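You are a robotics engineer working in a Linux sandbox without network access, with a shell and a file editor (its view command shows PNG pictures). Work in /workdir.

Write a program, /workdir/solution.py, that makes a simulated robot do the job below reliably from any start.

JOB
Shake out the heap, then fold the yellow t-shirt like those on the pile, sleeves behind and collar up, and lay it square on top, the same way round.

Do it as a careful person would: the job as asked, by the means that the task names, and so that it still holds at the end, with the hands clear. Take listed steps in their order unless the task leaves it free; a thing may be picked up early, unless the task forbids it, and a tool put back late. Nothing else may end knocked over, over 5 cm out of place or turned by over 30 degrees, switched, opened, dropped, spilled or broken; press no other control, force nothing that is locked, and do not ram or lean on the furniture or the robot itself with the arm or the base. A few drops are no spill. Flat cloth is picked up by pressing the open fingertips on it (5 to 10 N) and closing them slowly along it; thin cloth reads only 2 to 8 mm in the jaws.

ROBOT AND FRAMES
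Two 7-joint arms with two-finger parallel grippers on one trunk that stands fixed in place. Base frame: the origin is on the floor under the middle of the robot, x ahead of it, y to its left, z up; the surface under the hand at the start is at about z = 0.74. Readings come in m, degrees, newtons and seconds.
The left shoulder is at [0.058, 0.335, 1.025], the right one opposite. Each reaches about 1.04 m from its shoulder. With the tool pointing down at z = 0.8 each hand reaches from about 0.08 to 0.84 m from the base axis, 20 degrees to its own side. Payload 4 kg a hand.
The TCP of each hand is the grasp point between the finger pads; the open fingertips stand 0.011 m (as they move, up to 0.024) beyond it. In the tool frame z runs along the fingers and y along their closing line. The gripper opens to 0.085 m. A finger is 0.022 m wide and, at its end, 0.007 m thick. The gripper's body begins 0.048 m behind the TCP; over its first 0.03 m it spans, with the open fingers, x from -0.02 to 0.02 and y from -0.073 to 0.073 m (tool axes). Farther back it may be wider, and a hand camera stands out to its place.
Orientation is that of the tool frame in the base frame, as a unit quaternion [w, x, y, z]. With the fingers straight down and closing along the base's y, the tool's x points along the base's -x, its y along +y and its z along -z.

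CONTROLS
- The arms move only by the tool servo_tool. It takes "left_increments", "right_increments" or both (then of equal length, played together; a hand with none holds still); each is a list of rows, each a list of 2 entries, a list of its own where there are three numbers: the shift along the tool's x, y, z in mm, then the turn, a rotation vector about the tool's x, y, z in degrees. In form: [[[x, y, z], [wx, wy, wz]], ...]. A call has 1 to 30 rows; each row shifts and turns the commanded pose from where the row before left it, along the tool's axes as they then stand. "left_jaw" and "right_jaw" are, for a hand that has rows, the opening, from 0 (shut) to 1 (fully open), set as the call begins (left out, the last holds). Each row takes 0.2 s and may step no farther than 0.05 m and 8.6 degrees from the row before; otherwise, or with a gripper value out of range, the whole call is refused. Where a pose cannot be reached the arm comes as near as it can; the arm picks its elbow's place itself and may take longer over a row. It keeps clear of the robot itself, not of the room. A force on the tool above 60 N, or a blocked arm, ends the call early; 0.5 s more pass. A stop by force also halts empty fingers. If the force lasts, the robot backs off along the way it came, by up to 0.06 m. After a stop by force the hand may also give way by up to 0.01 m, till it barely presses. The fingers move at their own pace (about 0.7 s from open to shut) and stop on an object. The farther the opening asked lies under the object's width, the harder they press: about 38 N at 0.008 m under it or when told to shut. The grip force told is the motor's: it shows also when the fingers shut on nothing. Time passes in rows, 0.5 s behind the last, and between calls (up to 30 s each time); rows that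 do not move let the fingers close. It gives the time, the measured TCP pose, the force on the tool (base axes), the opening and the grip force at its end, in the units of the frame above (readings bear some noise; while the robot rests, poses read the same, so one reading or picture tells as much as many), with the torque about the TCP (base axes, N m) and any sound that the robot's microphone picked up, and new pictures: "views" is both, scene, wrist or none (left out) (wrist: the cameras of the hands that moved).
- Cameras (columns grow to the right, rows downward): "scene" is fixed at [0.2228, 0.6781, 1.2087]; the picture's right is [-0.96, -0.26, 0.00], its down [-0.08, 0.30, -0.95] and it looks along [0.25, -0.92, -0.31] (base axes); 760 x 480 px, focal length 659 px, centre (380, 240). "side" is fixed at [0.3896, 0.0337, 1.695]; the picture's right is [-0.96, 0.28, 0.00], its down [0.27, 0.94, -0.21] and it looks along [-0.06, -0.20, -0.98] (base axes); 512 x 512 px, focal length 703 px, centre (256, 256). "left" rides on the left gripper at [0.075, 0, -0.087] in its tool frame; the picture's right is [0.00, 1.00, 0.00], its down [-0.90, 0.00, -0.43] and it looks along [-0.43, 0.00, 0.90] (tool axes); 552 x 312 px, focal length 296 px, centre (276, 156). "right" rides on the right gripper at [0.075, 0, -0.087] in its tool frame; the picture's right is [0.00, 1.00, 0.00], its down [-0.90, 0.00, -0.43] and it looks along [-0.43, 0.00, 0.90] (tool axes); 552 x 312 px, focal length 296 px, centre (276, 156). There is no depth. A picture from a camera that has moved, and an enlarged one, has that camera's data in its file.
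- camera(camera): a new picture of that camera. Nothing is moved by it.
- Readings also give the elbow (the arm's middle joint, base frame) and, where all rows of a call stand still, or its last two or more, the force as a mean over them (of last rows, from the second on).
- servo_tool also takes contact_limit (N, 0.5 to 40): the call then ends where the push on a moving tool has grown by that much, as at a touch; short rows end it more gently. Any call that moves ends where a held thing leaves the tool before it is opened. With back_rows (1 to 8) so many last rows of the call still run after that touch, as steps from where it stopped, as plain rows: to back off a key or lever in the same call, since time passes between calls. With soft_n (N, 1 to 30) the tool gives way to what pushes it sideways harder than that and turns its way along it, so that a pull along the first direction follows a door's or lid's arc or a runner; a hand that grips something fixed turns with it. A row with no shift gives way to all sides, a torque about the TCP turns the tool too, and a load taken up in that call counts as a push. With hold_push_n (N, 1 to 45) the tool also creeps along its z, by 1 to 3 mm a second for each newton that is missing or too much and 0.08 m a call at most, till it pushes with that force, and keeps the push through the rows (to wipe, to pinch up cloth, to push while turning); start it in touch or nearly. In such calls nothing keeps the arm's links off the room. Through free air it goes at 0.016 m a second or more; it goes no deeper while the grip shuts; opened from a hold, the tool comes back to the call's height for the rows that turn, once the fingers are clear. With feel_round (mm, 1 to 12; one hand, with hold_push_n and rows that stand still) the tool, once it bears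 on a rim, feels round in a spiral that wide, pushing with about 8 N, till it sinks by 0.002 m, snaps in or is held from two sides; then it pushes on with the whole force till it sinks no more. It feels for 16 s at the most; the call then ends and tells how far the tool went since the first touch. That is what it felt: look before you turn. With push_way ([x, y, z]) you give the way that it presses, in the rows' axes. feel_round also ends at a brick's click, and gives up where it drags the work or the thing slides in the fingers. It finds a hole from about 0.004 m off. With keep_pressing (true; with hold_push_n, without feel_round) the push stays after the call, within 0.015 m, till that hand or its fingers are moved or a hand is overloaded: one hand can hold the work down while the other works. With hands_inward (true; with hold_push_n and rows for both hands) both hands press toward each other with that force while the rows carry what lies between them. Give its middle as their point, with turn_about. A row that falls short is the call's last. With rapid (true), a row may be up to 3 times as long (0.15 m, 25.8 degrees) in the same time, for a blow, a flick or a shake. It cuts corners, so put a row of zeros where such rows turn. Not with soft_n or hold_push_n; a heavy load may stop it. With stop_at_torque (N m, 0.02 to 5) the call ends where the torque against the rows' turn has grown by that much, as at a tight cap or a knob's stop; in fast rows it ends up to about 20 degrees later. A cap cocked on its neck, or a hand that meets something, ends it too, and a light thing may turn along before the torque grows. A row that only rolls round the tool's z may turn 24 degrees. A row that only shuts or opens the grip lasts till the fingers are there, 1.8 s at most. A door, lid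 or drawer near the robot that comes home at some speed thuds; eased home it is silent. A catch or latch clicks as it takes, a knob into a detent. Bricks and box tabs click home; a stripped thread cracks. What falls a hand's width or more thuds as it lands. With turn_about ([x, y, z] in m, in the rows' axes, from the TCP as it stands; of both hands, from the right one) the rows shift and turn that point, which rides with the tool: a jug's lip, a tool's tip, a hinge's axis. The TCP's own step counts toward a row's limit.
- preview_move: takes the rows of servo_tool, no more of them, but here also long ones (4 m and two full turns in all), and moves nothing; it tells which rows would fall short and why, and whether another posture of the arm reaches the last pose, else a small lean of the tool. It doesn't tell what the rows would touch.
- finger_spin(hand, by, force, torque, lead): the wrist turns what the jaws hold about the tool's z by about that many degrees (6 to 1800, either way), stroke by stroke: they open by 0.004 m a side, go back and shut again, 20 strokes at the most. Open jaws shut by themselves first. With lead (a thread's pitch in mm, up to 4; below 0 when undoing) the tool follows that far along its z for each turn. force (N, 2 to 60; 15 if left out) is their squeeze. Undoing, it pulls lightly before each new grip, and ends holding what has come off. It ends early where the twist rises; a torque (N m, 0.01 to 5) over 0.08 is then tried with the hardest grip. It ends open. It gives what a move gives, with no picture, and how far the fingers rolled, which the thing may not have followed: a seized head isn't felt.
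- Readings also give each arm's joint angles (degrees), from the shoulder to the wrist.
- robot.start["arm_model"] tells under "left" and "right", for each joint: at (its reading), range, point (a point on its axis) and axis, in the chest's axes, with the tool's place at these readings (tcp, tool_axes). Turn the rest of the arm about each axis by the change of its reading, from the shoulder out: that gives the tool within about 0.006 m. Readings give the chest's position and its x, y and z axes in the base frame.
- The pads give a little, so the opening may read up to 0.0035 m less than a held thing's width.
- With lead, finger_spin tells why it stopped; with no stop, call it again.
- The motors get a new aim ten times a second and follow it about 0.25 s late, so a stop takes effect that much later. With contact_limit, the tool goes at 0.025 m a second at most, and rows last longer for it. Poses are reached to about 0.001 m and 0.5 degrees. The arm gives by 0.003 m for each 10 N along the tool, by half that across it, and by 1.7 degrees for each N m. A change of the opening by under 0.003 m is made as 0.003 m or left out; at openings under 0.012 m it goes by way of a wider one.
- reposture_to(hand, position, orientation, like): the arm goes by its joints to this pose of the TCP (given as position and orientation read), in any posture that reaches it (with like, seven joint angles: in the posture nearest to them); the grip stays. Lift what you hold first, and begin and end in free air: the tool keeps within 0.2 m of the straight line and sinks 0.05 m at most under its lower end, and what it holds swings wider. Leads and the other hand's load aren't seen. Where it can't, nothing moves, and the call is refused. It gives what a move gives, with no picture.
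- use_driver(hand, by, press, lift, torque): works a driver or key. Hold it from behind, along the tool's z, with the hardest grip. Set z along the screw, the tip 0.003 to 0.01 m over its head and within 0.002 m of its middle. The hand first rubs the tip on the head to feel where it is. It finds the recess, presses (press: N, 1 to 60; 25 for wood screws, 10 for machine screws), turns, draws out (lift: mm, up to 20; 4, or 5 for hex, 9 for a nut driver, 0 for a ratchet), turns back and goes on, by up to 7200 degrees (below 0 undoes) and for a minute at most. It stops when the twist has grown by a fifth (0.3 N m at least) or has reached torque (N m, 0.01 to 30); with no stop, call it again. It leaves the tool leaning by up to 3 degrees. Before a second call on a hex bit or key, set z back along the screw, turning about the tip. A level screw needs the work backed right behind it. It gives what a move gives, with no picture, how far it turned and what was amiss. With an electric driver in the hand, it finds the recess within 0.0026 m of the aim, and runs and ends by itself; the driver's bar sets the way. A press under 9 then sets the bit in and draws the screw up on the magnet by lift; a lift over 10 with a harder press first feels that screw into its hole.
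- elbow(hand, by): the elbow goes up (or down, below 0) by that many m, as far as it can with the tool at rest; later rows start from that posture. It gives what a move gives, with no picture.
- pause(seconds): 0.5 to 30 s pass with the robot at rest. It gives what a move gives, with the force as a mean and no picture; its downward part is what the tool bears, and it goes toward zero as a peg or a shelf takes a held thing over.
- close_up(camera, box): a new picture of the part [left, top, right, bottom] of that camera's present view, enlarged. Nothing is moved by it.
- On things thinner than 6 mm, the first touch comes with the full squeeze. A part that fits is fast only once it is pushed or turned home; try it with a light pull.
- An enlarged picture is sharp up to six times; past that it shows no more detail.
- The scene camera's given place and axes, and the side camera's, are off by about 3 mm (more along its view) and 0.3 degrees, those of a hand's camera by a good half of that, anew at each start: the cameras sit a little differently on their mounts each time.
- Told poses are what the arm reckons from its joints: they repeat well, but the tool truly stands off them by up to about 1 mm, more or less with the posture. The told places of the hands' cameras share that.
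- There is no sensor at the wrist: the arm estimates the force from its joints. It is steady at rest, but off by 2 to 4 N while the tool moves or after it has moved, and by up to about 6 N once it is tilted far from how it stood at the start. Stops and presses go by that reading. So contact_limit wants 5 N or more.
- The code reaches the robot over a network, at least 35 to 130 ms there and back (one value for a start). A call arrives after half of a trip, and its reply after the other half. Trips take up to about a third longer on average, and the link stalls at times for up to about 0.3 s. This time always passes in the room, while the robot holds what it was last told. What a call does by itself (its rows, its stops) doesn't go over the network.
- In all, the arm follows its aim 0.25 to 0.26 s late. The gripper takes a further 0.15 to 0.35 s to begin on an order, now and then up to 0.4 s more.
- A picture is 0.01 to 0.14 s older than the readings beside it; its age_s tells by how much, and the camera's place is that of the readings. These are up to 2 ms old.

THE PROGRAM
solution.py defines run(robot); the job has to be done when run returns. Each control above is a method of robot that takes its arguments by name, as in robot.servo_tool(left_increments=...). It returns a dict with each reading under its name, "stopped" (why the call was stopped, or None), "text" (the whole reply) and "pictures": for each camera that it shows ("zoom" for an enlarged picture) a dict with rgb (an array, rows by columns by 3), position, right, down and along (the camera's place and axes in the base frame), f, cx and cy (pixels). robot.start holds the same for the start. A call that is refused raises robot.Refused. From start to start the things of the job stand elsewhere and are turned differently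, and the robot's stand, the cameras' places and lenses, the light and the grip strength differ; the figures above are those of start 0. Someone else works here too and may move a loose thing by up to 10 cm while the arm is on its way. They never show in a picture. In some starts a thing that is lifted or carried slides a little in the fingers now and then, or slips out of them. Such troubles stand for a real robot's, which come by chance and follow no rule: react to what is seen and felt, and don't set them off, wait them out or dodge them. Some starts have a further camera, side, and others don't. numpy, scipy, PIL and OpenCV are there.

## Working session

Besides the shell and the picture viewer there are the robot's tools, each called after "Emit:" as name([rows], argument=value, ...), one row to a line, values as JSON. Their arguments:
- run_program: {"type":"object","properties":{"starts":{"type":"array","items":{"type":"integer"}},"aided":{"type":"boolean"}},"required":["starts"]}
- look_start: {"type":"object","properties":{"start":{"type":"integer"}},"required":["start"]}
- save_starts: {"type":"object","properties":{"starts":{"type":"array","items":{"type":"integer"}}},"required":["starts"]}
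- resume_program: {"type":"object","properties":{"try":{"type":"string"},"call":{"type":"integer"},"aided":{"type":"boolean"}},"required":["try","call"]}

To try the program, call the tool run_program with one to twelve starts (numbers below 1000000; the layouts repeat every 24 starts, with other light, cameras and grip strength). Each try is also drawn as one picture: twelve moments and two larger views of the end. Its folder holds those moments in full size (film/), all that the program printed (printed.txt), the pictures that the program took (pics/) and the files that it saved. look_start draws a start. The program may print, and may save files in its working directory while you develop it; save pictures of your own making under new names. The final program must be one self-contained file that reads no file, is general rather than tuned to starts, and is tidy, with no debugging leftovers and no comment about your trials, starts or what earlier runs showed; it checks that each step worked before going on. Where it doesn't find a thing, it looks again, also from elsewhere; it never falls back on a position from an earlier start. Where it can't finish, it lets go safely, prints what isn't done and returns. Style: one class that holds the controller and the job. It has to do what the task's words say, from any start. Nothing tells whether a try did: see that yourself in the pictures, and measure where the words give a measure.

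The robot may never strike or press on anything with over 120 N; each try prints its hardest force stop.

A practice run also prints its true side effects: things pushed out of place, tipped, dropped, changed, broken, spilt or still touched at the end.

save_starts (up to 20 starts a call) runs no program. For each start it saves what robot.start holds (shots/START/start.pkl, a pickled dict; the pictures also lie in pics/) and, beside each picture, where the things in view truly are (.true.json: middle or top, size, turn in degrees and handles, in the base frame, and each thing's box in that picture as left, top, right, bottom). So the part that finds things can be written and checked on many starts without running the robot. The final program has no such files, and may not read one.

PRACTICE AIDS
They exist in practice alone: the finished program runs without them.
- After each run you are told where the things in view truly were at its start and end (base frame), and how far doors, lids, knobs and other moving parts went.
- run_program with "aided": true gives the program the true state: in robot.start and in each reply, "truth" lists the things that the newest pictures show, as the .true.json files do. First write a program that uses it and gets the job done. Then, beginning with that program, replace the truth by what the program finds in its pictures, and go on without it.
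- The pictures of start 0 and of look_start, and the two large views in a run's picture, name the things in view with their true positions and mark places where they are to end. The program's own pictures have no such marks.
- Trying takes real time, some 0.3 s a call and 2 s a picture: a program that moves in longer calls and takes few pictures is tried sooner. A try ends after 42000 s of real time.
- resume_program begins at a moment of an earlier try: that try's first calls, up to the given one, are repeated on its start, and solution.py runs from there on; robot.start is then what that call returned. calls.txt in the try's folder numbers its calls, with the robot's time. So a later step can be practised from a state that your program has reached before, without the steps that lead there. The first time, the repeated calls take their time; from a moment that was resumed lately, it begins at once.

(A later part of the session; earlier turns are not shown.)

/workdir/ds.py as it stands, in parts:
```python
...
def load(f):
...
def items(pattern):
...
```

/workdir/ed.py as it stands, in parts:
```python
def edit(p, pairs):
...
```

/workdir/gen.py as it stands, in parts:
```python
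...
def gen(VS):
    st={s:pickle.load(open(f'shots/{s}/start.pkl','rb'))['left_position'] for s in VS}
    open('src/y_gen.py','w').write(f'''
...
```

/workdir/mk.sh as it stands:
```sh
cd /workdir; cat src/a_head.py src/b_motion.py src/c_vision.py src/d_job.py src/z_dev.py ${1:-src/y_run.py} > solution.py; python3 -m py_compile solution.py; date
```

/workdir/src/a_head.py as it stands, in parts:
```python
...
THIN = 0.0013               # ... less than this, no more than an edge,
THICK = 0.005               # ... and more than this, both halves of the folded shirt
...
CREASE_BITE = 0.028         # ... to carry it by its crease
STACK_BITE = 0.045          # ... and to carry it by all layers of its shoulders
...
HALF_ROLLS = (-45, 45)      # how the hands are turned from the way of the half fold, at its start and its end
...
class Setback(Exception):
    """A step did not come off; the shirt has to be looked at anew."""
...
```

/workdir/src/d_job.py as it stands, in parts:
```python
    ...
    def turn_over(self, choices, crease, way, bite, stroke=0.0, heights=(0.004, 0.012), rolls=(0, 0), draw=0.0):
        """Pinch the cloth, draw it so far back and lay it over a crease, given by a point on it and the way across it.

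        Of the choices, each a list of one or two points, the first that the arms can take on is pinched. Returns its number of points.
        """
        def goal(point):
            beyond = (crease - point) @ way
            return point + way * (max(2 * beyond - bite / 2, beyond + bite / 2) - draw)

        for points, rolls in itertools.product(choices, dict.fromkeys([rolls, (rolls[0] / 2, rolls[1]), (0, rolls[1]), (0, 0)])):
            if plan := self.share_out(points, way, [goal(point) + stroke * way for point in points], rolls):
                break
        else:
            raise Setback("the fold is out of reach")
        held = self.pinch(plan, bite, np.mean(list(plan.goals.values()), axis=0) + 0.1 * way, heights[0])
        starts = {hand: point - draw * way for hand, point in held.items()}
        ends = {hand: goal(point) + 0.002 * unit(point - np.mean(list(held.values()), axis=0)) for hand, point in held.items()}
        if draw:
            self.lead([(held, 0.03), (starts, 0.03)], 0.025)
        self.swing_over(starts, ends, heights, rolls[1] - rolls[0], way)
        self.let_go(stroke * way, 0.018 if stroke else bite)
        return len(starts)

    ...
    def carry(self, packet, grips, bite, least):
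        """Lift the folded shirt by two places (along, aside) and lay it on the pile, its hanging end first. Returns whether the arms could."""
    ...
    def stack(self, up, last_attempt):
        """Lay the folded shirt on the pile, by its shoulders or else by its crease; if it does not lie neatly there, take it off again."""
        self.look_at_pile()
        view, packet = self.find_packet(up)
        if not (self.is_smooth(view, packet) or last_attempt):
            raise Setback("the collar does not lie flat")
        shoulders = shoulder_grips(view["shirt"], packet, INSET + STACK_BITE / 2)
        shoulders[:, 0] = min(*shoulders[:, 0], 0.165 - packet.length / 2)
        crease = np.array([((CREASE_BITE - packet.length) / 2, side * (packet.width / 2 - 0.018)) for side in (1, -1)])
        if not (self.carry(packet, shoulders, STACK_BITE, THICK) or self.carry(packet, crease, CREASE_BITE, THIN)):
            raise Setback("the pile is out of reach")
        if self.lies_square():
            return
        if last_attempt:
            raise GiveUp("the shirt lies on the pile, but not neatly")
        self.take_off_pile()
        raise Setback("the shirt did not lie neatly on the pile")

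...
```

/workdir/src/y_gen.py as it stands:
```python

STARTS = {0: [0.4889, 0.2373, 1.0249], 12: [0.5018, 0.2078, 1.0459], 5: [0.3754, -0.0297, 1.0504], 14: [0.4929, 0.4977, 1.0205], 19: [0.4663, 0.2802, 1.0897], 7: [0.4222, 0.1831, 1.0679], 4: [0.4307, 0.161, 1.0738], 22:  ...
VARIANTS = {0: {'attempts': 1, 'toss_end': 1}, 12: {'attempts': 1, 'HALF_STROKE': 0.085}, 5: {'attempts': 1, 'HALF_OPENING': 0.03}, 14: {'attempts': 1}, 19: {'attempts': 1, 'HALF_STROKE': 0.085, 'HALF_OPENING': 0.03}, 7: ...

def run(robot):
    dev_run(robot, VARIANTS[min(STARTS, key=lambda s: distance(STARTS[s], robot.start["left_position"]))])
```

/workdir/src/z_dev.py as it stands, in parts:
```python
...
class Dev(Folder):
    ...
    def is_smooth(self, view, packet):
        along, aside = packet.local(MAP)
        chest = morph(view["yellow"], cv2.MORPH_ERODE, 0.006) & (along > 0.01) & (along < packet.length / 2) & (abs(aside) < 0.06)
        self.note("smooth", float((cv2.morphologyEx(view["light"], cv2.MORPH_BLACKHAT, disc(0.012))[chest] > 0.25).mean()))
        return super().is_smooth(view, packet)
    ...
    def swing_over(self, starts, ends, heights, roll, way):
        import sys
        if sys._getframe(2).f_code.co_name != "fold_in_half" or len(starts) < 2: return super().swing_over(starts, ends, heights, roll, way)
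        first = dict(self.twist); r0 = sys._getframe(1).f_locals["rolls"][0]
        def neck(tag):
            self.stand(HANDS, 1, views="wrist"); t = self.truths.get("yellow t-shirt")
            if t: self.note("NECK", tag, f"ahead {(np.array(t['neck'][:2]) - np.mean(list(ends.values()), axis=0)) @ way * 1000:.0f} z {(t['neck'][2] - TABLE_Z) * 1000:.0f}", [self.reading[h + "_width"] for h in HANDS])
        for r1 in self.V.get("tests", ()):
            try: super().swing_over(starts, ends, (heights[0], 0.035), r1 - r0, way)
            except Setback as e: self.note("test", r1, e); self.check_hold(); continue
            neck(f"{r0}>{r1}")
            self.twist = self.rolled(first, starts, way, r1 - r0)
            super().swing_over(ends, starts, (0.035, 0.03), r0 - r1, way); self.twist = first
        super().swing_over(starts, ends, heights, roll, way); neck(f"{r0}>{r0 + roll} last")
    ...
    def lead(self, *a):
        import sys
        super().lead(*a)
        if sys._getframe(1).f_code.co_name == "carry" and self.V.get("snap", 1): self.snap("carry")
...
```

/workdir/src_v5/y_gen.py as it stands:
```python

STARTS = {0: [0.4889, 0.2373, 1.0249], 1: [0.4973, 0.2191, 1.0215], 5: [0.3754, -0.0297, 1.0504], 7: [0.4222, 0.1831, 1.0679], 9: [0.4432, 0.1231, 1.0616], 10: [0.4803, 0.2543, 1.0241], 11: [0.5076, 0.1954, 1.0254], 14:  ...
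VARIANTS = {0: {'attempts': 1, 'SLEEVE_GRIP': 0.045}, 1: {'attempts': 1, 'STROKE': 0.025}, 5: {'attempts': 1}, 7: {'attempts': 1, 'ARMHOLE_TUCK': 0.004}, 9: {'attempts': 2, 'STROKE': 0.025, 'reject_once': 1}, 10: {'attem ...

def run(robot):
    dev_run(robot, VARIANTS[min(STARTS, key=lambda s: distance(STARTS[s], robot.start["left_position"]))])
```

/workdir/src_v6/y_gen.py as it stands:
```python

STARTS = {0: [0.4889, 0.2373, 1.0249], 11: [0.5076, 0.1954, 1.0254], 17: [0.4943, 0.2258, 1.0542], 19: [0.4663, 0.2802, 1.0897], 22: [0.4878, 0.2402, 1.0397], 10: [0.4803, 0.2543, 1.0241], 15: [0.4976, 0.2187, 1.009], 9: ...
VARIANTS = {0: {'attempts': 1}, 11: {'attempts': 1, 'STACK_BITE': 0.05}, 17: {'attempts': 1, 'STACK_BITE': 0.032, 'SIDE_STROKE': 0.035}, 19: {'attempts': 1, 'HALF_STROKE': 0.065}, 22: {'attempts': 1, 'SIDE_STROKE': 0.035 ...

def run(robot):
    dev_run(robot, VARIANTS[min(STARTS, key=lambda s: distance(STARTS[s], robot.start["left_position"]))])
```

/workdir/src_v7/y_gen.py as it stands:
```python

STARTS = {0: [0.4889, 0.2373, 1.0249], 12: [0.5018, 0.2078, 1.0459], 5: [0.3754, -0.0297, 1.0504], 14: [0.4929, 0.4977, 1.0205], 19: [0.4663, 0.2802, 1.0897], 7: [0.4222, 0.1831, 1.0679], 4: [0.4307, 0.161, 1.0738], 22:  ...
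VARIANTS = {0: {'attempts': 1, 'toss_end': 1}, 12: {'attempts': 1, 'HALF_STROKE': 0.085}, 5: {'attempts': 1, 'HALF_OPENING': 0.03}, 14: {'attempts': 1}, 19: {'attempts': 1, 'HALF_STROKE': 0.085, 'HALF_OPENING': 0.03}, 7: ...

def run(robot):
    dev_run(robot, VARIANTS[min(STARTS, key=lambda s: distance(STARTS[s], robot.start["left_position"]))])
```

```bash
cd /workdir && cat mm.py; for b in 009 010 011 012 013 014 015 016; do for d in runs/${b}_*; do e=$(ls $d | grep -c '_end.png'); [ $e -gt 0 ] && echo -n "$(basename $d | sed s/start//) $(head -1 $d/log.txt | sed 's/.*variant//' | cut -c1-110) | "; done; echo; done; for v in 3 4 5 6; do echo v$v; grep -n "def carry" -A3 src_v$v/d_job.py | head -5;  grep -n "self.carry(" src_v$v/d_job.py; done
```

```text
"""montage of dev pictures: mm.py PX pattern cols run...   (cols 0: one row a run)"""
import sys, glob, cv2, numpy as np, re
px=int(sys.argv[1]); pat=re.compile(sys.argv[2]); cols=int(sys.argv[3]); rows=[]; ims=[]
def crop(f):
    o=cv2.resize(cv2.imread(f),(px,px),interpolation=cv2.INTER_AREA)
    o=np.clip(o*min(2.0,200/np.percentile(o[...,2],97)),0,255).astype(np.uint8)
    cv2.putText(o,f.split('start')[1].replace('/',' ')[:-4],(2,12),0,0.42,(255,255,255),1); return o
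for r in sys.argv[4:]:
    row=[crop(f) for f in sorted(glob.glob(f'runs/{r}/s[0-9]*.png')) if pat.search(f.split('/')[-1])]
    if cols<=0: rows.append(row)
    else: ims+=row
if cols>0: rows=[ims[i:i+cols] for i in range(0,len(ims),cols)]
n=max(map(len,rows)); cv2.imwrite('v/m.png',np.vstack([np.hstack(r+[np.zeros((px,px,3),np.uint8)]*(n-len(r))) for r in rows]))
009_13 [    0   0.0] NOTE start 13 {'first': 'trail', 'last': 'Hh', 'sides': 'hs', 'opening': 0.04, 'bite': 0.3, 'hal | 009_18 [    0   0.0] NOTE start 18 {'first': 'sS', 'last': 'sh', 'sides': 'hs', 'opening': 0.03, 'bite': 0.5, 'half': | 009_6 [    0   0.0] NOTE start 6 {'first': 'sH', 'last': 'side', 'sides': 'two', 'opening': 0.03, 'bite': 0.5, 'half | 
010_13 [    0   0.0] NOTE start 13 {'first': 'along', 'spread_opening': 0.03, 'shake': False, 'drag': 0.06, 'rounds': | 010_18 [    0   0.0] NOTE start 18 {'first': 'along', 'spread_opening': 0.03, 'shake': True, 'drag': 0.1, 'rounds': 6 | 010_2 [    0   0.0] NOTE start 2 {'first': 'along', 'spread_opening': 0.03, 'shake': True, 'drag': 0.06, 'rounds': 6 | 010_4 [    0   0.0] NOTE start 4 {'first': 'along', 'spread_opening': 0.03, 'shake': False, 'drag': 0.06, 'rounds':  | 010_5 [    0   0.0] NOTE start 5 {'first': 'across', 'spread_opening': 0.03, 'shake': False, 'drag': 0.06, 'rounds': | 010_8 [    0   0.0] NOTE start 8 {'first': 'along', 'spread_opening': 0.03, 'shake': True, 'drag': 0.06, 'rounds': 6 | 
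011_13 [    0   0.0] NOTE start 13 {'rounds': 6, 'drag': 0.04, 'flat_turn': 45, 'strip_turn': 30, 'mode': 'Z', 'side' | 011_4 [    0   0.0] NOTE start 4 {'rounds': 6, 'drag': 0.04, 'flat_turn': 45, 'strip_turn': 30, 'mode': 'Z', 'side': | 011_6 [    0   0.0] NOTE start 6 {'rounds': 6, 'drag': 0.04, 'flat_turn': 40, 'strip_turn': 30, 'mode': 'T', 'side': | 
012_13 [    0   0.0] NOTE start 13 {'rounds': 4, 'drag': 0.04, 'flat_turn': 45, 'strip_turn': 30, 'mode': 'Z', 'side' | 012_16 [    0   0.0] NOTE start 16 {'rounds': 4, 'drag': 0.04, 'flat_turn': 45, 'strip_turn': 30, 'mode': 'Z', 'side' | 012_18 [    0   0.0] NOTE start 18 {'rounds': 4, 'drag': 0.04, 'flat_turn': -142, 'strip_turn': 30, 'mode': 'E', 'sid | 012_2 [    0   0.0] NOTE start 2 {'rounds': 4, 'drag': 0.04, 'flat_turn': 45, 'strip_turn': 30, 'mode': 'Z', 'side': | 012_21 [    0   0.0] NOTE start 21 {'rounds': 4, 'drag': 0.04, 'flat_turn': -135, 'strip_turn': 30, 'mode': 'E', 'sid | 012_3 [    0   0.0] NOTE start 3 {'rounds': 4, 'drag': 0.04, 'flat_turn': 45, 'strip_turn': 30, 'mode': 'Z', 'side': | 012_6 [    0   0.0] NOTE start 6 {'rounds': 4, 'drag': 0.04, 'flat_turn': -142, 'strip_turn': 30, 'mode': 'E', 'side | 
013_0  {'attempts': 1} | 013_1  {'attempts': 1, 'SIDE_ALLOWANCE': 0.008} | 013_10  {'attempts': 1} | 013_11  {'attempts': 1, 'reject_once': 1} | 013_14  {'attempts': 1} | 013_15  {'attempts': 1, 'SIDE_ALLOWANCE': 0.012} | 013_17  {'attempts': 1} | 013_19  {'attempts': 1} | 013_22  {'attempts': 1, 'SIDE_ALLOWANCE': 0.008} | 013_5  {'attempts': 1} | 013_7  {'attempts': 1, 'SIDE_ALLOWANCE': 0.008} | 
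014_0  {'attempts': 1, 'SLEEVE_GRIP': 0.045} | 014_1  {'attempts': 1, 'STROKE': 0.025} | 014_10  {'attempts': 1, 'STROKE': 0.025, 'ARMHOLE_TUCK': 0.004} | 014_14  {'attempts': 1, 'STROKE': 0.025} | 014_15  {'attempts': 1, 'ARMHOLE_TUCK': 0.004} | 014_22  {'attempts': 1, 'STROKE': 0.025} | 014_5  {'attempts': 1} | 014_9  {'attempts': 2, 'STROKE': 0.025, 'reject_once': 1} | 
015_11  {'attempts': 1, 'STACK_BITE': 0.05} | 015_15  {'attempts': 1, 'HALF_STROKE': 0.04, 'HALF_LANDING': 0.011} | 015_19  {'attempts': 1, 'HALF_STROKE': 0.065} | 015_2  {'attempts': 1, 'SIDE_STROKE': 0.035, 'STACK_BITE': 0.05} | 015_22  {'attempts': 1, 'SIDE_STROKE': 0.035} | 015_3  {'attempts': 1} | 015_5  {'attempts': 1, 'SIDE_STROKE': 0.035, 'SLEEVE_GRIP': 0.04} | 015_9  {'attempts': 1, 'SIDE_STROKE': 0.035, 'HALF_LANDING': 0.011} | 
016_0  {'attempts': 1, 'toss_end': 1} | 016_14  {'attempts': 1} | 016_22  {'attempts': 1, 'prefer': 1, 'HALF_OPENING': 0.03, 'toss_end': 1} | 016_3  {'attempts': 1, 'prefer': 1, 'HALF_STROKE': 0.085} | 016_7  {'attempts': 1, 'prefer': 1} | 
v3
v4
235:    def carry(self, packet, floor, target, level):
236-        """Lift the folded shirt by its crease and lay it on a target, collar first; floor and level are the heights under the two."""
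237-        end = (CREASE_BITE - packet.length) / 2
238-        start = end + packet.length + 0.015
277:            self.carry(packet, 0.0, self.pile, height)
284:            self.carry(packet._replace(middle=self.pile.middle, up=self.pile.up), height, table, 0.0)
v5
254:    def carry(self, packet):
255-        """Lift the folded shirt by the two ends of its crease and lay it on the pile, collar first."""
256-        end, level = (CREASE_BITE - packet.length) / 2, self.pile_top - TABLE_Z
257-        grips = np.array([(end, side * (packet.width / 2 - 0.018)) for side in (1, -1)])
287:        self.carry(self.find_packet(up))
v6
255:    def carry(self, packet, along, aside, bite):
256-        """Lift the folded shirt by both sides, so far along it, and lay it on the pile, its hanging end first. Returns whether the arms could."""
257-        end, level = np.sign(along), self.pile_top - TABLE_Z
258-        grips = np.array([(along, aside), (along, -aside)])
294:        if not (BY_SHOULDERS and self.carry(packet, shoulders - INSET - STACK_BITE / 2, out, STACK_BITE)
295:                or self.carry(packet, (CREASE_BITE - packet.length) / 2, packet.width / 2 - 0.018, CREASE_BITE)):
```

```bash
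cd /workdir && python3 mm.py 260 '_end' 7 '013_*' '014_*' '015_*' '016_*'
```

```text
(no output)
```

View /workdir/v/m.png

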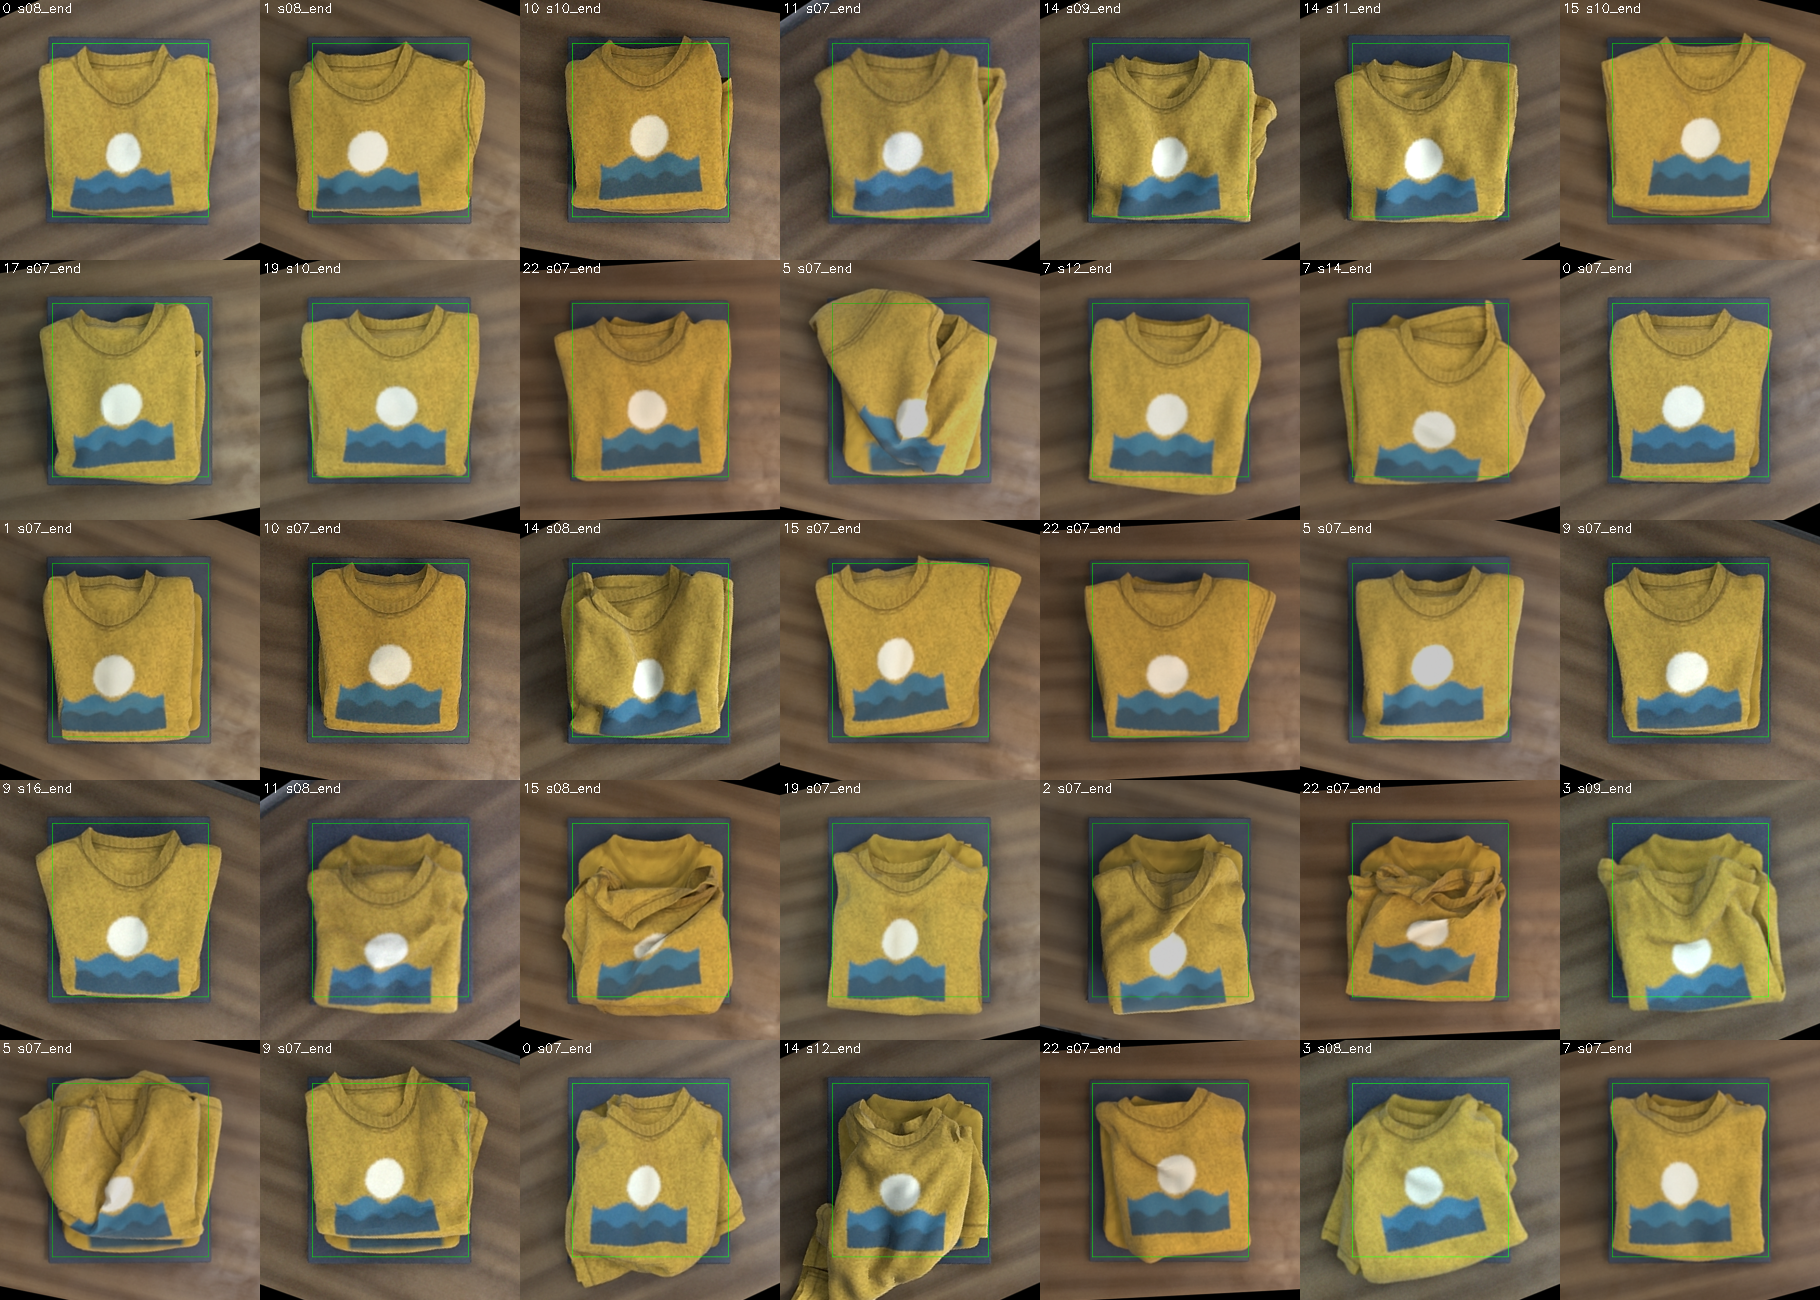

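```bash
cd /workdir && cp -r src src_v8 && python3 - <<'E'
from ed import edit
edit('src/d_job.py',[("self.lead([(held, 0.03), (starts, 0.03)], 0.025)","self.lead([(held, 0.045), (starts, 0.045)], 0.025)"),
("""        if not (self.is_smooth(view, packet) or last_attempt):
            raise Setback("the collar does not lie flat")
""",""),
("""        if not (self.carry(packet, shoulders, STACK_BITE, THICK) or self.carry(packet, crease, CREASE_BITE, THIN)):""",
"""        if not (self.is_smooth(view, packet) and self.carry(packet, shoulders, STACK_BITE, THICK) or self.carry(packet, crease, CREASE_BITE, THIN)):""")])
edit('src/z_dev.py',[("super().swing_over(ends, starts, (0.035, 0.03), r0 - r1, way); self.twist = first","super().swing_over(ends, starts, (0.035, 0.045), r0 - r1, way); self.twist = first; neck('back', starts)"),
("def neck(tag):","def neck(tag, ends=ends):")])
from gen import gen
A=dict(attempts=1)
V={7:dict(A),19:dict(A),5:dict(A),14:dict(A),0:dict(A,HALF_ROLLS=(-70,45)),3:dict(A,HALF_ROLLS=(0,50)),
10:dict(A,tests=(-45,0,80)),12:dict(A,tests=(80,-45,0)),15:dict(A,tests=(0,80,-45)),22:dict(A,HALF_ROLLS=(-70,45),tests=(-70,70,0)),4:dict(A,HALF_ROLLS=(0,50),tests=(0,80)),9:dict(A,HALF_ROLLS=(0,50),tests=(80,0))}
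gen(V); import pickle; pickle.dump(V,open('/tmp/V.pkl','wb'))
E
sh mk.sh
python3 - <<'E'
import pickle,subprocess,os
V=pickle.load(open('/tmp/V.pkl','rb')); it=list(V.items())
for a,b in zip(it[::2],it[1::2]):
    ps=[subprocess.Popen(['sh',f,str(s)],env=dict(os.environ,V=repr(v)),cwd='/workdir') for f,(s,v) in (('mk_run.sh',a),('mk_run2.sh',b))]
    [p.wait() for p in ps]
E
```

```text
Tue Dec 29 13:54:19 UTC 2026
7 ok 128 -145 11 gap 0.018 (1, 'right') wall -0.032 3 0:0/0:0 0:9/0:0 0:18/0:0 0:0/0:0 45:0/-45:0 0:0/-30:21 BY 0.051 draw 0.12 0 
19 ok 128 -145 13 gap 0.032 (1, 'right') wall -0.033 3 0:0/-10:9 0:6/0:0 0:21/0:0 0:0/0:0 45:0/-45:0 0:0/-30:21 BY 0.051 draw 0.12 0 
14 ok 153 160 1 gap 0.005 (2, 'right') wall -0.041 2 0:0/-60:45 30:45/0:6 0:6 0:0 0:21 0:0 25:21/-45:0 0:0/0:30 BY 0.052 draw 0.12 2 
5 ok 130 145 12 gap 0.015 (1, 'right') wall -0.04 2 0:12/0:0 0:0/0:0 0:0/0:0 30:30/0:0 45:0/-45:0 0:0/0:0 BY 0.051 draw 0.12 0 
3 ok 126 -155 14 gap 0.018 (3, 'right') wall -0.026 3 0:0/0:0 0:0/0:0 0:15/0:0 0:0/0:0 0:0/0:0 0:0/0:0 BY 0.052 draw 0.1 0 
0 ok 129 -135 10 gap 0.02 (1, 'right') wall -0.017 2 0:0/0:0 0:0/0:0 0:0/0:0 0:0/0:0 70:0/-70:0 0:0/20:15 BY 0.052 draw 0.02 0 
10 ok 159 -150 12 gap 0.032 (1, 'right') wall -0.028 2 0:0/0:0 0:0/0:0 0:0/0:0 0:0/0:0 45:0/-45:0 0:0/-10:9 BY 0.052 draw 0.06 0 
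12 ok 158 -145 12 gap 0.02 (1, 'right') wall -0.033 2 0:0/0:0 0:0/0:0 0:0/0:0 0:0/0:0 45:0/-45:0 0:0/-20:12 BY 0.052 draw 0.06 0 
22 ok 160 -145 13 gap 0.021 (1, 'right') wall -0.022 3 0:0/0:0 0:0/0:0 0:12/0:0 0:0/0:0 70:0/-70:0 0:0/0:0 BY 0.052 draw 0.12 0 
15 ok 159 -150 14 gap 0.032 (1, 'right') wall -0.034 2 0:0/0:0 0:0/0:0 0:0/0:0 0:0/0:0 45:0/-45:0 0:0/-10:21 BY 0.052 draw 0.06 0 
9 ok 144 -145 14 gap 0.032 (1, 'right') wall -0.025 3 0:0/0:0 0:0/0:0 -10:18/0:0 0:0/0:0 0:0/0:0 0:0/0:0 BY 0.052 draw 0.1 0 
4 ok 145 -150 12 gap 0.012 (1, 'right') wall -0.038 3 0:0/0:0 0:3/0:0 -10:21/0:0 0:0/0:0 0:0/0:0 0:0/-20:9 BY 0.052 draw 0.12 0 
```

```bash
cd /workdir && sh mk.sh src/y_gen.py && tail -5 solution.py | cut -c1-400
```

```text
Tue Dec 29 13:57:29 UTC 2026
STARTS = {7: [0.4222, 0.1831, 1.0679], 19: [0.4663, 0.2802, 1.0897], 5: [0.3754, -0.0297, 1.0504], 14: [0.4929, 0.4977, 1.0205], 0: [0.4889, 0.2373, 1.0249], 3: [0.5095, 0.1906, 1.0237], 10: [0.4803, 0.2543, 1.0241], 12: [0.5018, 0.2078, 1.0459], 15: [0.4976, 0.2187, 1.009], 22: [0.4878, 0.2402, 1.0397], 4: [0.4307, 0.161, 1.0738], 9: [0.4432, 0.1231, 1.0616]}
VARIANTS = {7: {'attempts': 1}, 19: {'attempts': 1}, 5: {'attempts': 1}, 14: {'attempts': 1}, 0: {'attempts': 1, 'HALF_ROLLS': (-70, 45)}, 3: {'attempts': 1, 'HALF_ROLLS': (0, 50)}, 10: {'attempts': 1, 'tests': (-45, 0, 80)}, 12: {'attempts': 1, 'tests': (80, -45, 0)}, 15: {'attempts': 1, 'tests': (0, 80, -45)}, 22: {'attempts': 1, 'HALF_ROLLS': (-70, 45), 'tests': (-70, 70, 0)}, 4: {'attempts': 1

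def run(robot):
    dev_run(robot, VARIANTS[min(STARTS, key=lambda s: distance(STARTS[s], robot.start["left_position"]))])
```

Emit:
run_program(starts=[0,3,4,5,7,9,10,12,14,15,19,22], aided=true)

```text
start 0: the program ran to its end; ended at 217 s after 95 calls; force stops 0; side effects: none; picture: runs/017_start0/film.png
truly, at the start (base frame, m): yellow t-shirt middle [0.451, -0.044, 0.774], its own corners (two of the hem, then the upper outer ends) [[0.349, -0.066, 0.742], [0.444, -0.076, 0.741], [0.528, -0.104, 0.743], [0.415, 0.053, 0.741]], the middle of its top edge [0.549, -0.001, 0.751], 23% lying open; folded yellow t-shirt middle [0.44, -0.271, 0.778], turned -115.0 degrees; folded yellow t-shirt middle [0.439, -0.27, 0.758], turned -116.0 degrees; pile board middle [0.444, -0.271, 0.744], turned -116.0 degrees
truly, at the end (base frame, m): yellow t-shirt middle [0.412, -0.222, 0.786], its own corners (two of the hem, then the upper outer ends) [[0.373, -0.108, 0.756], [0.378, -0.138, 0.764], [0.414, -0.304, 0.79], [0.482, -0.19, 0.766]], the middle of its top edge [0.513, -0.304, 0.79], 39% lying open; folded yellow t-shirt middle [0.44, -0.271, 0.778], turned -115.0 degrees; folded yellow t-shirt middle [0.439, -0.27, 0.758], turned -116.0 degrees; pile board middle [0.444, -0.271, 0.744], turned -116.0 degrees
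 but not neatly")
<run_path>.GiveUp: the shirt lies on the pile, but not neatly

start 3: the program ran to its end; ended at 233 s after 103 calls; force stops 0; side effects: none; picture: runs/017_start3/film.png
truly, at the start (base frame, m): yellow t-shirt middle [0.531, 0.027, 0.774], its own corners (two of the hem, then the upper outer ends) [[0.428, 0.01, 0.742], [0.522, -0.005, 0.741], [0.604, -0.037, 0.743], [0.499, 0.125, 0.741]], the middle of its top edge [0.63, 0.065, 0.751], 23% lying open; folded yellow t-shirt middle [0.631, -0.268, 0.778], turned -111.0 degrees; folded yellow t-shirt middle [0.631, -0.268, 0.758], turned -113.0 degrees; pile board middle [0.635, -0.268, 0.744], turned -112.0 degrees
truly, at the end (base frame, m): yellow t-shirt middle [0.627, -0.265, 0.801], its own corners (two of the hem, then the upper outer ends) [[0.718, -0.283, 0.799], [0.688, -0.332, 0.8], [0.642, -0.332, 0.798], [0.669, -0.228, 0.798]], the middle of its top edge [0.711, -0.292, 0.799], 29% lying open; folded yellow t-shirt middle [0.631, -0.269, 0.778], turned -111.0 degrees; folded yellow t-shirt middle [0.631, -0.268, 0.758], turned -113.0 degrees; pile board middle [0.635, -0.268, 0.744], turned -112.0 degrees

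start 4: the program ran to its end; ended at 248 s after 102 calls; force stops 0; side effects: none; picture: runs/017_start4/film.png
truly, at the start (base frame, m): yellow t-shirt middle [0.555, 0.062, 0.774], its own corners (two of the hem, then the upper outer ends) [[0.453, 0.084, 0.742], [0.535, 0.036, 0.741], [0.601, -0.024, 0.743], [0.561, 0.166, 0.741]], the middle of its top edge [0.662, 0.062, 0.751], 23% lying open; folded yellow t-shirt middle [0.566, -0.266, 0.778], turned -95.0 degrees; folded yellow t-shirt middle [0.569, -0.263, 0.758], turned -96.0 degrees; pile board middle [0.57, -0.264, 0.744], turned -95.0 degrees
truly, at the end (base frame, m): yellow t-shirt middle [0.552, -0.266, 0.803], its own corners (two of the hem, then the upper outer ends) [[0.615, -0.256, 0.799], [0.609, -0.312, 0.806], [0.587, -0.31, 0.801], [0.586, -0.228, 0.798]], the middle of its top edge [0.648, -0.264, 0.79], 29% lying open; folded yellow t-shirt middle [0.566, -0.266, 0.778], turned -95.0 degrees; folded yellow t-shirt middle [0.569, -0.263, 0.758], turned -96.0 degrees; pile board middle [0.57, -0.264, 0.744], turned -95.0 degrees

start 5: the program ran to its end; ended at 204 s after 89 calls; force stops 0; side effects: none; picture: runs/017_start5/film.png
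truly, at the start (base frame, m): yellow t-shirt middle [0.652, -0.287, 0.774], its own corners (two of the hem, then the upper outer ends) [[0.552, -0.317, 0.742], [0.647, -0.319, 0.741], [0.733, -0.34, 0.743], [0.607, -0.194, 0.741]], the middle of its top edge [0.745, -0.235, 0.751], 22% lying open; folded yellow t-shirt middle [0.624, -0.517, 0.778], turned -77.0 degrees; folded yellow t-shirt middle [0.626, -0.51, 0.758], turned -79.0 degrees; pile board middle [0.627, -0.515, 0.744], turned -78.0 degrees
truly, at the end (base frame, m): yellow t-shirt middle [0.614, -0.522, 0.803], its own corners (two of the hem, then the upper outer ends) [[0.704, -0.487, 0.805], [0.733, -0.554, 0.807], [0.646, -0.582, 0.798], [0.601, -0.438, 0.801]], the middle of its top edge [0.692, -0.509, 0.803], 29% lying open; folded yellow t-shirt middle [0.624, -0.517, 0.778], turned -77.0 degrees; folded yellow t-shirt middle [0.626, -0.51, 0.758], turned -79.0 degrees; pile board middle [0.627, -0.515, 0.744], turned -78.0 degrees
 but not neatly")
<run_path>.GiveUp: the shirt lies on the pile, but not neatly

start 7: the program ran to its end; ended at 243 s after 104 calls; force stops 0; side effects: none; picture: runs/017_start7/film.png
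truly, at the start (base frame, m): yellow t-shirt middle [0.578, 0.077, 0.774], its own corners (two of the hem, then the upper outer ends) [[0.476, 0.099, 0.742], [0.558, 0.051, 0.741], [0.623, -0.009, 0.743], [0.585, 0.181, 0.741]], the middle of its top edge [0.685, 0.077, 0.751], 23% lying open; folded yellow t-shirt middle [0.592, -0.201, 0.778], turned -105.0 degrees; folded yellow t-shirt middle [0.594, -0.2, 0.758], turned -106.0 degrees; pile board middle [0.596, -0.2, 0.744], turned -105.0 degrees
truly, at the end (base frame, m): yellow t-shirt middle [0.565, -0.186, 0.802], its own corners (two of the hem, then the upper outer ends) [[0.598, -0.171, 0.79], [0.504, -0.121, 0.75], [0.556, -0.279, 0.79], [0.592, -0.129, 0.8]], the middle of its top edge [0.66, -0.215, 0.794], 31% lying open; folded yellow t-shirt middle [0.592, -0.201, 0.778], turned -105.0 degrees; folded yellow t-shirt middle [0.594, -0.2, 0.758], turned -106.0 degrees; pile board middle [0.596, -0.2, 0.744], turned -105.0 degrees
 but not neatly")
<run_path>.GiveUp: the shirt lies on the pile, but not neatly

start 9: the program ran to its end; ended at 232 s after 99 calls; force stops 0; side effects: none; picture: runs/017_start9/film.png
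truly, at the start (base frame, m): yellow t-shirt middle [0.501, -0.099, 0.774], its own corners (two of the hem, then the upper outer ends) [[0.398, -0.115, 0.742], [0.491, -0.131, 0.741], [0.573, -0.164, 0.743], [0.47, 0.0, 0.741]], the middle of its top edge [0.601, -0.062, 0.751], 23% lying open; folded yellow t-shirt middle [0.648, -0.341, 0.778], turned -70.0 degrees; folded yellow t-shirt middle [0.649, -0.334, 0.758], turned -71.0 degrees; pile board middle [0.651, -0.338, 0.744], turned -71.0 degrees
truly, at the end (base frame, m): yellow t-shirt middle [0.644, -0.34, 0.803], its own corners (two of the hem, then the upper outer ends) [[0.673, -0.292, 0.796], [0.7, -0.389, 0.806], [0.724, -0.393, 0.79], [0.686, -0.268, 0.797]], the middle of its top edge [0.742, -0.295, 0.787], 32% lying open; folded yellow t-shirt middle [0.648, -0.341, 0.778], turned -70.0 degrees; folded yellow t-shirt middle [0.649, -0.334, 0.758], turned -71.0 degrees; pile board middle [0.651, -0.338, 0.744], turned -70.0 degrees

start 10: the program ran to its end; ended at 248 s after 103 calls; force stops 0; side effects: none; picture: runs/017_start10/film.png
truly, at the start (base frame, m): yellow t-shirt middle [0.474, 0.029, 0.774], its own corners (two of the hem, then the upper outer ends) [[0.37, 0.036, 0.742], [0.458, 0.0, 0.741], [0.531, -0.05, 0.743], [0.465, 0.132, 0.741]], the middle of its top edge [0.58, 0.044, 0.751], 23% lying open; folded yellow t-shirt middle [0.629, -0.23, 0.778], turned -80.0 degrees; folded yellow t-shirt middle [0.632, -0.224, 0.758], turned -81.0 degrees; pile board middle [0.632, -0.228, 0.744], turned -80.0 degrees
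truly, at the end (base frame, m): yellow t-shirt middle [0.624, -0.23, 0.803], its own corners (two of the hem, then the upper outer ends) [[0.681, -0.189, 0.805], [0.683, -0.275, 0.8], [0.661, -0.279, 0.798], [0.648, -0.198, 0.798]], the middle of its top edge [0.694, -0.22, 0.79], 28% lying open; folded yellow t-shirt middle [0.629, -0.23, 0.778], turned -80.0 degrees; folded yellow t-shirt middle [0.632, -0.224, 0.758], turned -81.0 degrees; pile board middle [0.632, -0.228, 0.744], turned -80.0 degrees
 but not neatly")
<run_path>.GiveUp: the shirt lies on the pile, but not neatly

start 12: the program ran to its end; ended at 252 s after 105 calls; force stops 0; side effects: none; picture: runs/017_start12/film.png
truly, at the start (base frame, m): yellow t-shirt middle [0.544, 0.018, 0.774], its own corners (two of the hem, then the upper outer ends) [[0.441, 0.001, 0.742], [0.535, -0.014, 0.741], [0.617, -0.046, 0.743], [0.512, 0.116, 0.741]], the middle of its top edge [0.643, 0.056, 0.751], 23% lying open; folded yellow t-shirt middle [0.538, -0.252, 0.778], turned -91.0 degrees; folded yellow t-shirt middle [0.542, -0.25, 0.758], turned -93.0 degrees; pile board middle [0.542, -0.251, 0.744], turned -92.0 degrees
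truly, at the end (base frame, m): yellow t-shirt middle [0.542, -0.247, 0.804], its own corners (two of the hem, then the upper outer ends) [[0.605, -0.237, 0.801], [0.617, -0.292, 0.795], [0.562, -0.283, 0.809], [0.575, -0.221, 0.804]], the middle of its top edge [0.625, -0.257, 0.792], 28% lying open; folded yellow t-shirt middle [0.538, -0.252, 0.778], turned -91.0 degrees; folded yellow t-shirt middle [0.542, -0.25, 0.758], turned -93.0 degrees; pile board middle [0.542, -0.251, 0.744], turned -92.0 degrees
 but not neatly")
<run_path>.GiveUp: the shirt lies on the pile, but not neatly

start 14: the program ran to its end; ended at 236 s after 110 calls; force stops 0; side effects: none; picture: runs/017_start14/film.png
truly, at the start (base frame, m): yellow t-shirt middle [0.655, 0.341, 0.774], its own corners (two of the hem, then the upper outer ends) [[0.554, 0.315, 0.742], [0.648, 0.309, 0.741], [0.733, 0.284, 0.743], [0.614, 0.436, 0.741]], the middle of its top edge [0.751, 0.388, 0.751], 23% lying open; folded yellow t-shirt middle [0.659, 0.026, 0.778], turned -114.0 degrees; folded yellow t-shirt middle [0.659, 0.027, 0.758], turned -116.0 degrees
truly, at the end (base frame, m): yellow t-shirt middle [0.654, 0.045, 0.799], its own corners (two of the hem, then the upper outer ends) [[0.776, 0.046, 0.802], [0.666, -0.109, 0.764], [0.632, -0.036, 0.795], [0.669, 0.116, 0.807]], the middle of its top edge [0.739, 0.031, 0.795], 35% lying open; folded yellow t-shirt middle [0.659, 0.026, 0.778], turned -114.0 degrees; folded yellow t-shirt middle [0.659, 0.027, 0.758], turned -116.0 degrees; pile board middle [0.663, 0.027, 0.744], turned -115.0 degrees
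 but not neatly")
<run_path>.GiveUp: the shirt lies on the pile, but not neatly

start 15: the program ran to its end; ended at 266 s after 115 calls; force stops 0; side effects: none; picture: runs/017_start15/film.png
truly, at the start (base frame, m): yellow t-shirt middle [0.471, 0.064, 0.774], its own corners (two of the hem, then the upper outer ends) [[0.367, 0.06, 0.742], [0.458, 0.034, 0.741], [0.536, -0.009, 0.743], [0.452, 0.165, 0.741]], the middle of its top edge [0.575, 0.089, 0.751], 23% lying open; folded yellow t-shirt middle [0.585, -0.197, 0.778], turned -75.0 degrees; folded yellow t-shirt middle [0.587, -0.19, 0.758], turned -77.0 degrees; pile board middle [0.588, -0.195, 0.744], turned -76.0 degrees
truly, at the end (base frame, m): yellow t-shirt middle [0.577, -0.191, 0.805], its own corners (two of the hem, then the upper outer ends) [[0.654, -0.144, 0.791], [0.652, -0.225, 0.79], [0.604, -0.235, 0.811], [0.582, -0.156, 0.804]], the middle of its top edge [0.645, -0.166, 0.791], 26% lying open; folded yellow t-shirt middle [0.585, -0.197, 0.778], turned -75.0 degrees; folded yellow t-shirt middle [0.587, -0.19, 0.758], turned -77.0 degrees; pile board middle [0.588, -0.195, 0.744], turned -76.0 degrees
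 but not neatly")
<run_path>.GiveUp: the shirt lies on the pile, but not neatly

start 19: the program ran to its end; ended at 233 s after 98 calls; force stops 0; side effects: none; picture: runs/017_start19/film.png
truly, at the start (base frame, m): yellow t-shirt middle [0.64, 0.095, 0.774], its own corners (two of the hem, then the upper outer ends) [[0.537, 0.106, 0.742], [0.623, 0.067, 0.741], [0.694, 0.014, 0.743], [0.636, 0.199, 0.741]], the middle of its top edge [0.747, 0.106, 0.751], 22% lying open; folded yellow t-shirt middle [0.636, -0.222, 0.778], turned -103.0 degrees; folded yellow t-shirt middle [0.638, -0.22, 0.758], turned -105.0 degrees; pile board middle [0.64, -0.221, 0.744], turned -104.0 degrees
truly, at the end (base frame, m): yellow t-shirt middle [0.588, -0.217, 0.786], its own corners (two of the hem, then the upper outer ends) [[0.529, -0.121, 0.755], [0.518, -0.168, 0.769], [0.622, -0.256, 0.789], [0.659, -0.176, 0.795]], the middle of its top edge [0.716, -0.242, 0.798], 37% lying open; folded yellow t-shirt middle [0.636, -0.222, 0.778], turned -103.0 degrees; folded yellow t-shirt middle [0.638, -0.22, 0.758], turned -105.0 degrees; pile board middle [0.64, -0.221, 0.744], turned -104.0 degrees
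 but not neatly")
<run_path>.GiveUp: the shirt lies on the pile, but not neatly

start 22: the program ran to its end; ended at 248 s after 104 calls; force stops 0; side effects: none; picture: runs/017_start22/film.png
truly, at the start (base frame, m): yellow t-shirt middle [0.604, -0.056, 0.774], its own corners (two of the hem, then the upper outer ends) [[0.5, -0.064, 0.742], [0.592, -0.087, 0.741], [0.671, -0.126, 0.743], [0.581, 0.045, 0.741]], the middle of its top edge [0.706, -0.027, 0.751], 23% lying open; folded yellow t-shirt middle [0.661, -0.295, 0.778], turned -93.0 degrees; folded yellow t-shirt middle [0.664, -0.293, 0.758], turned -94.0 degrees; pile board middle [0.664, -0.294, 0.744], turned -93.0 degrees
truly, at the end (base frame, m): yellow t-shirt middle [0.649, -0.276, 0.804], its own corners (two of the hem, then the upper outer ends) [[0.716, -0.249, 0.796], [0.564, -0.231, 0.749], [0.717, -0.316, 0.801], [0.635, -0.219, 0.816]], the middle of its top edge [0.734, -0.294, 0.79], 30% lying open; folded yellow t-shirt middle [0.661, -0.295, 0.778], turned -93.0 degrees; folded yellow t-shirt middle [0.664, -0.293, 0.758], turned -94.0 degrees; pile board middle [0.664, -0.294, 0.744], turned -93.0 degrees
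 but not neatly")
<run_path>.GiveUp: the shirt lies on the pile, but not neatly
```

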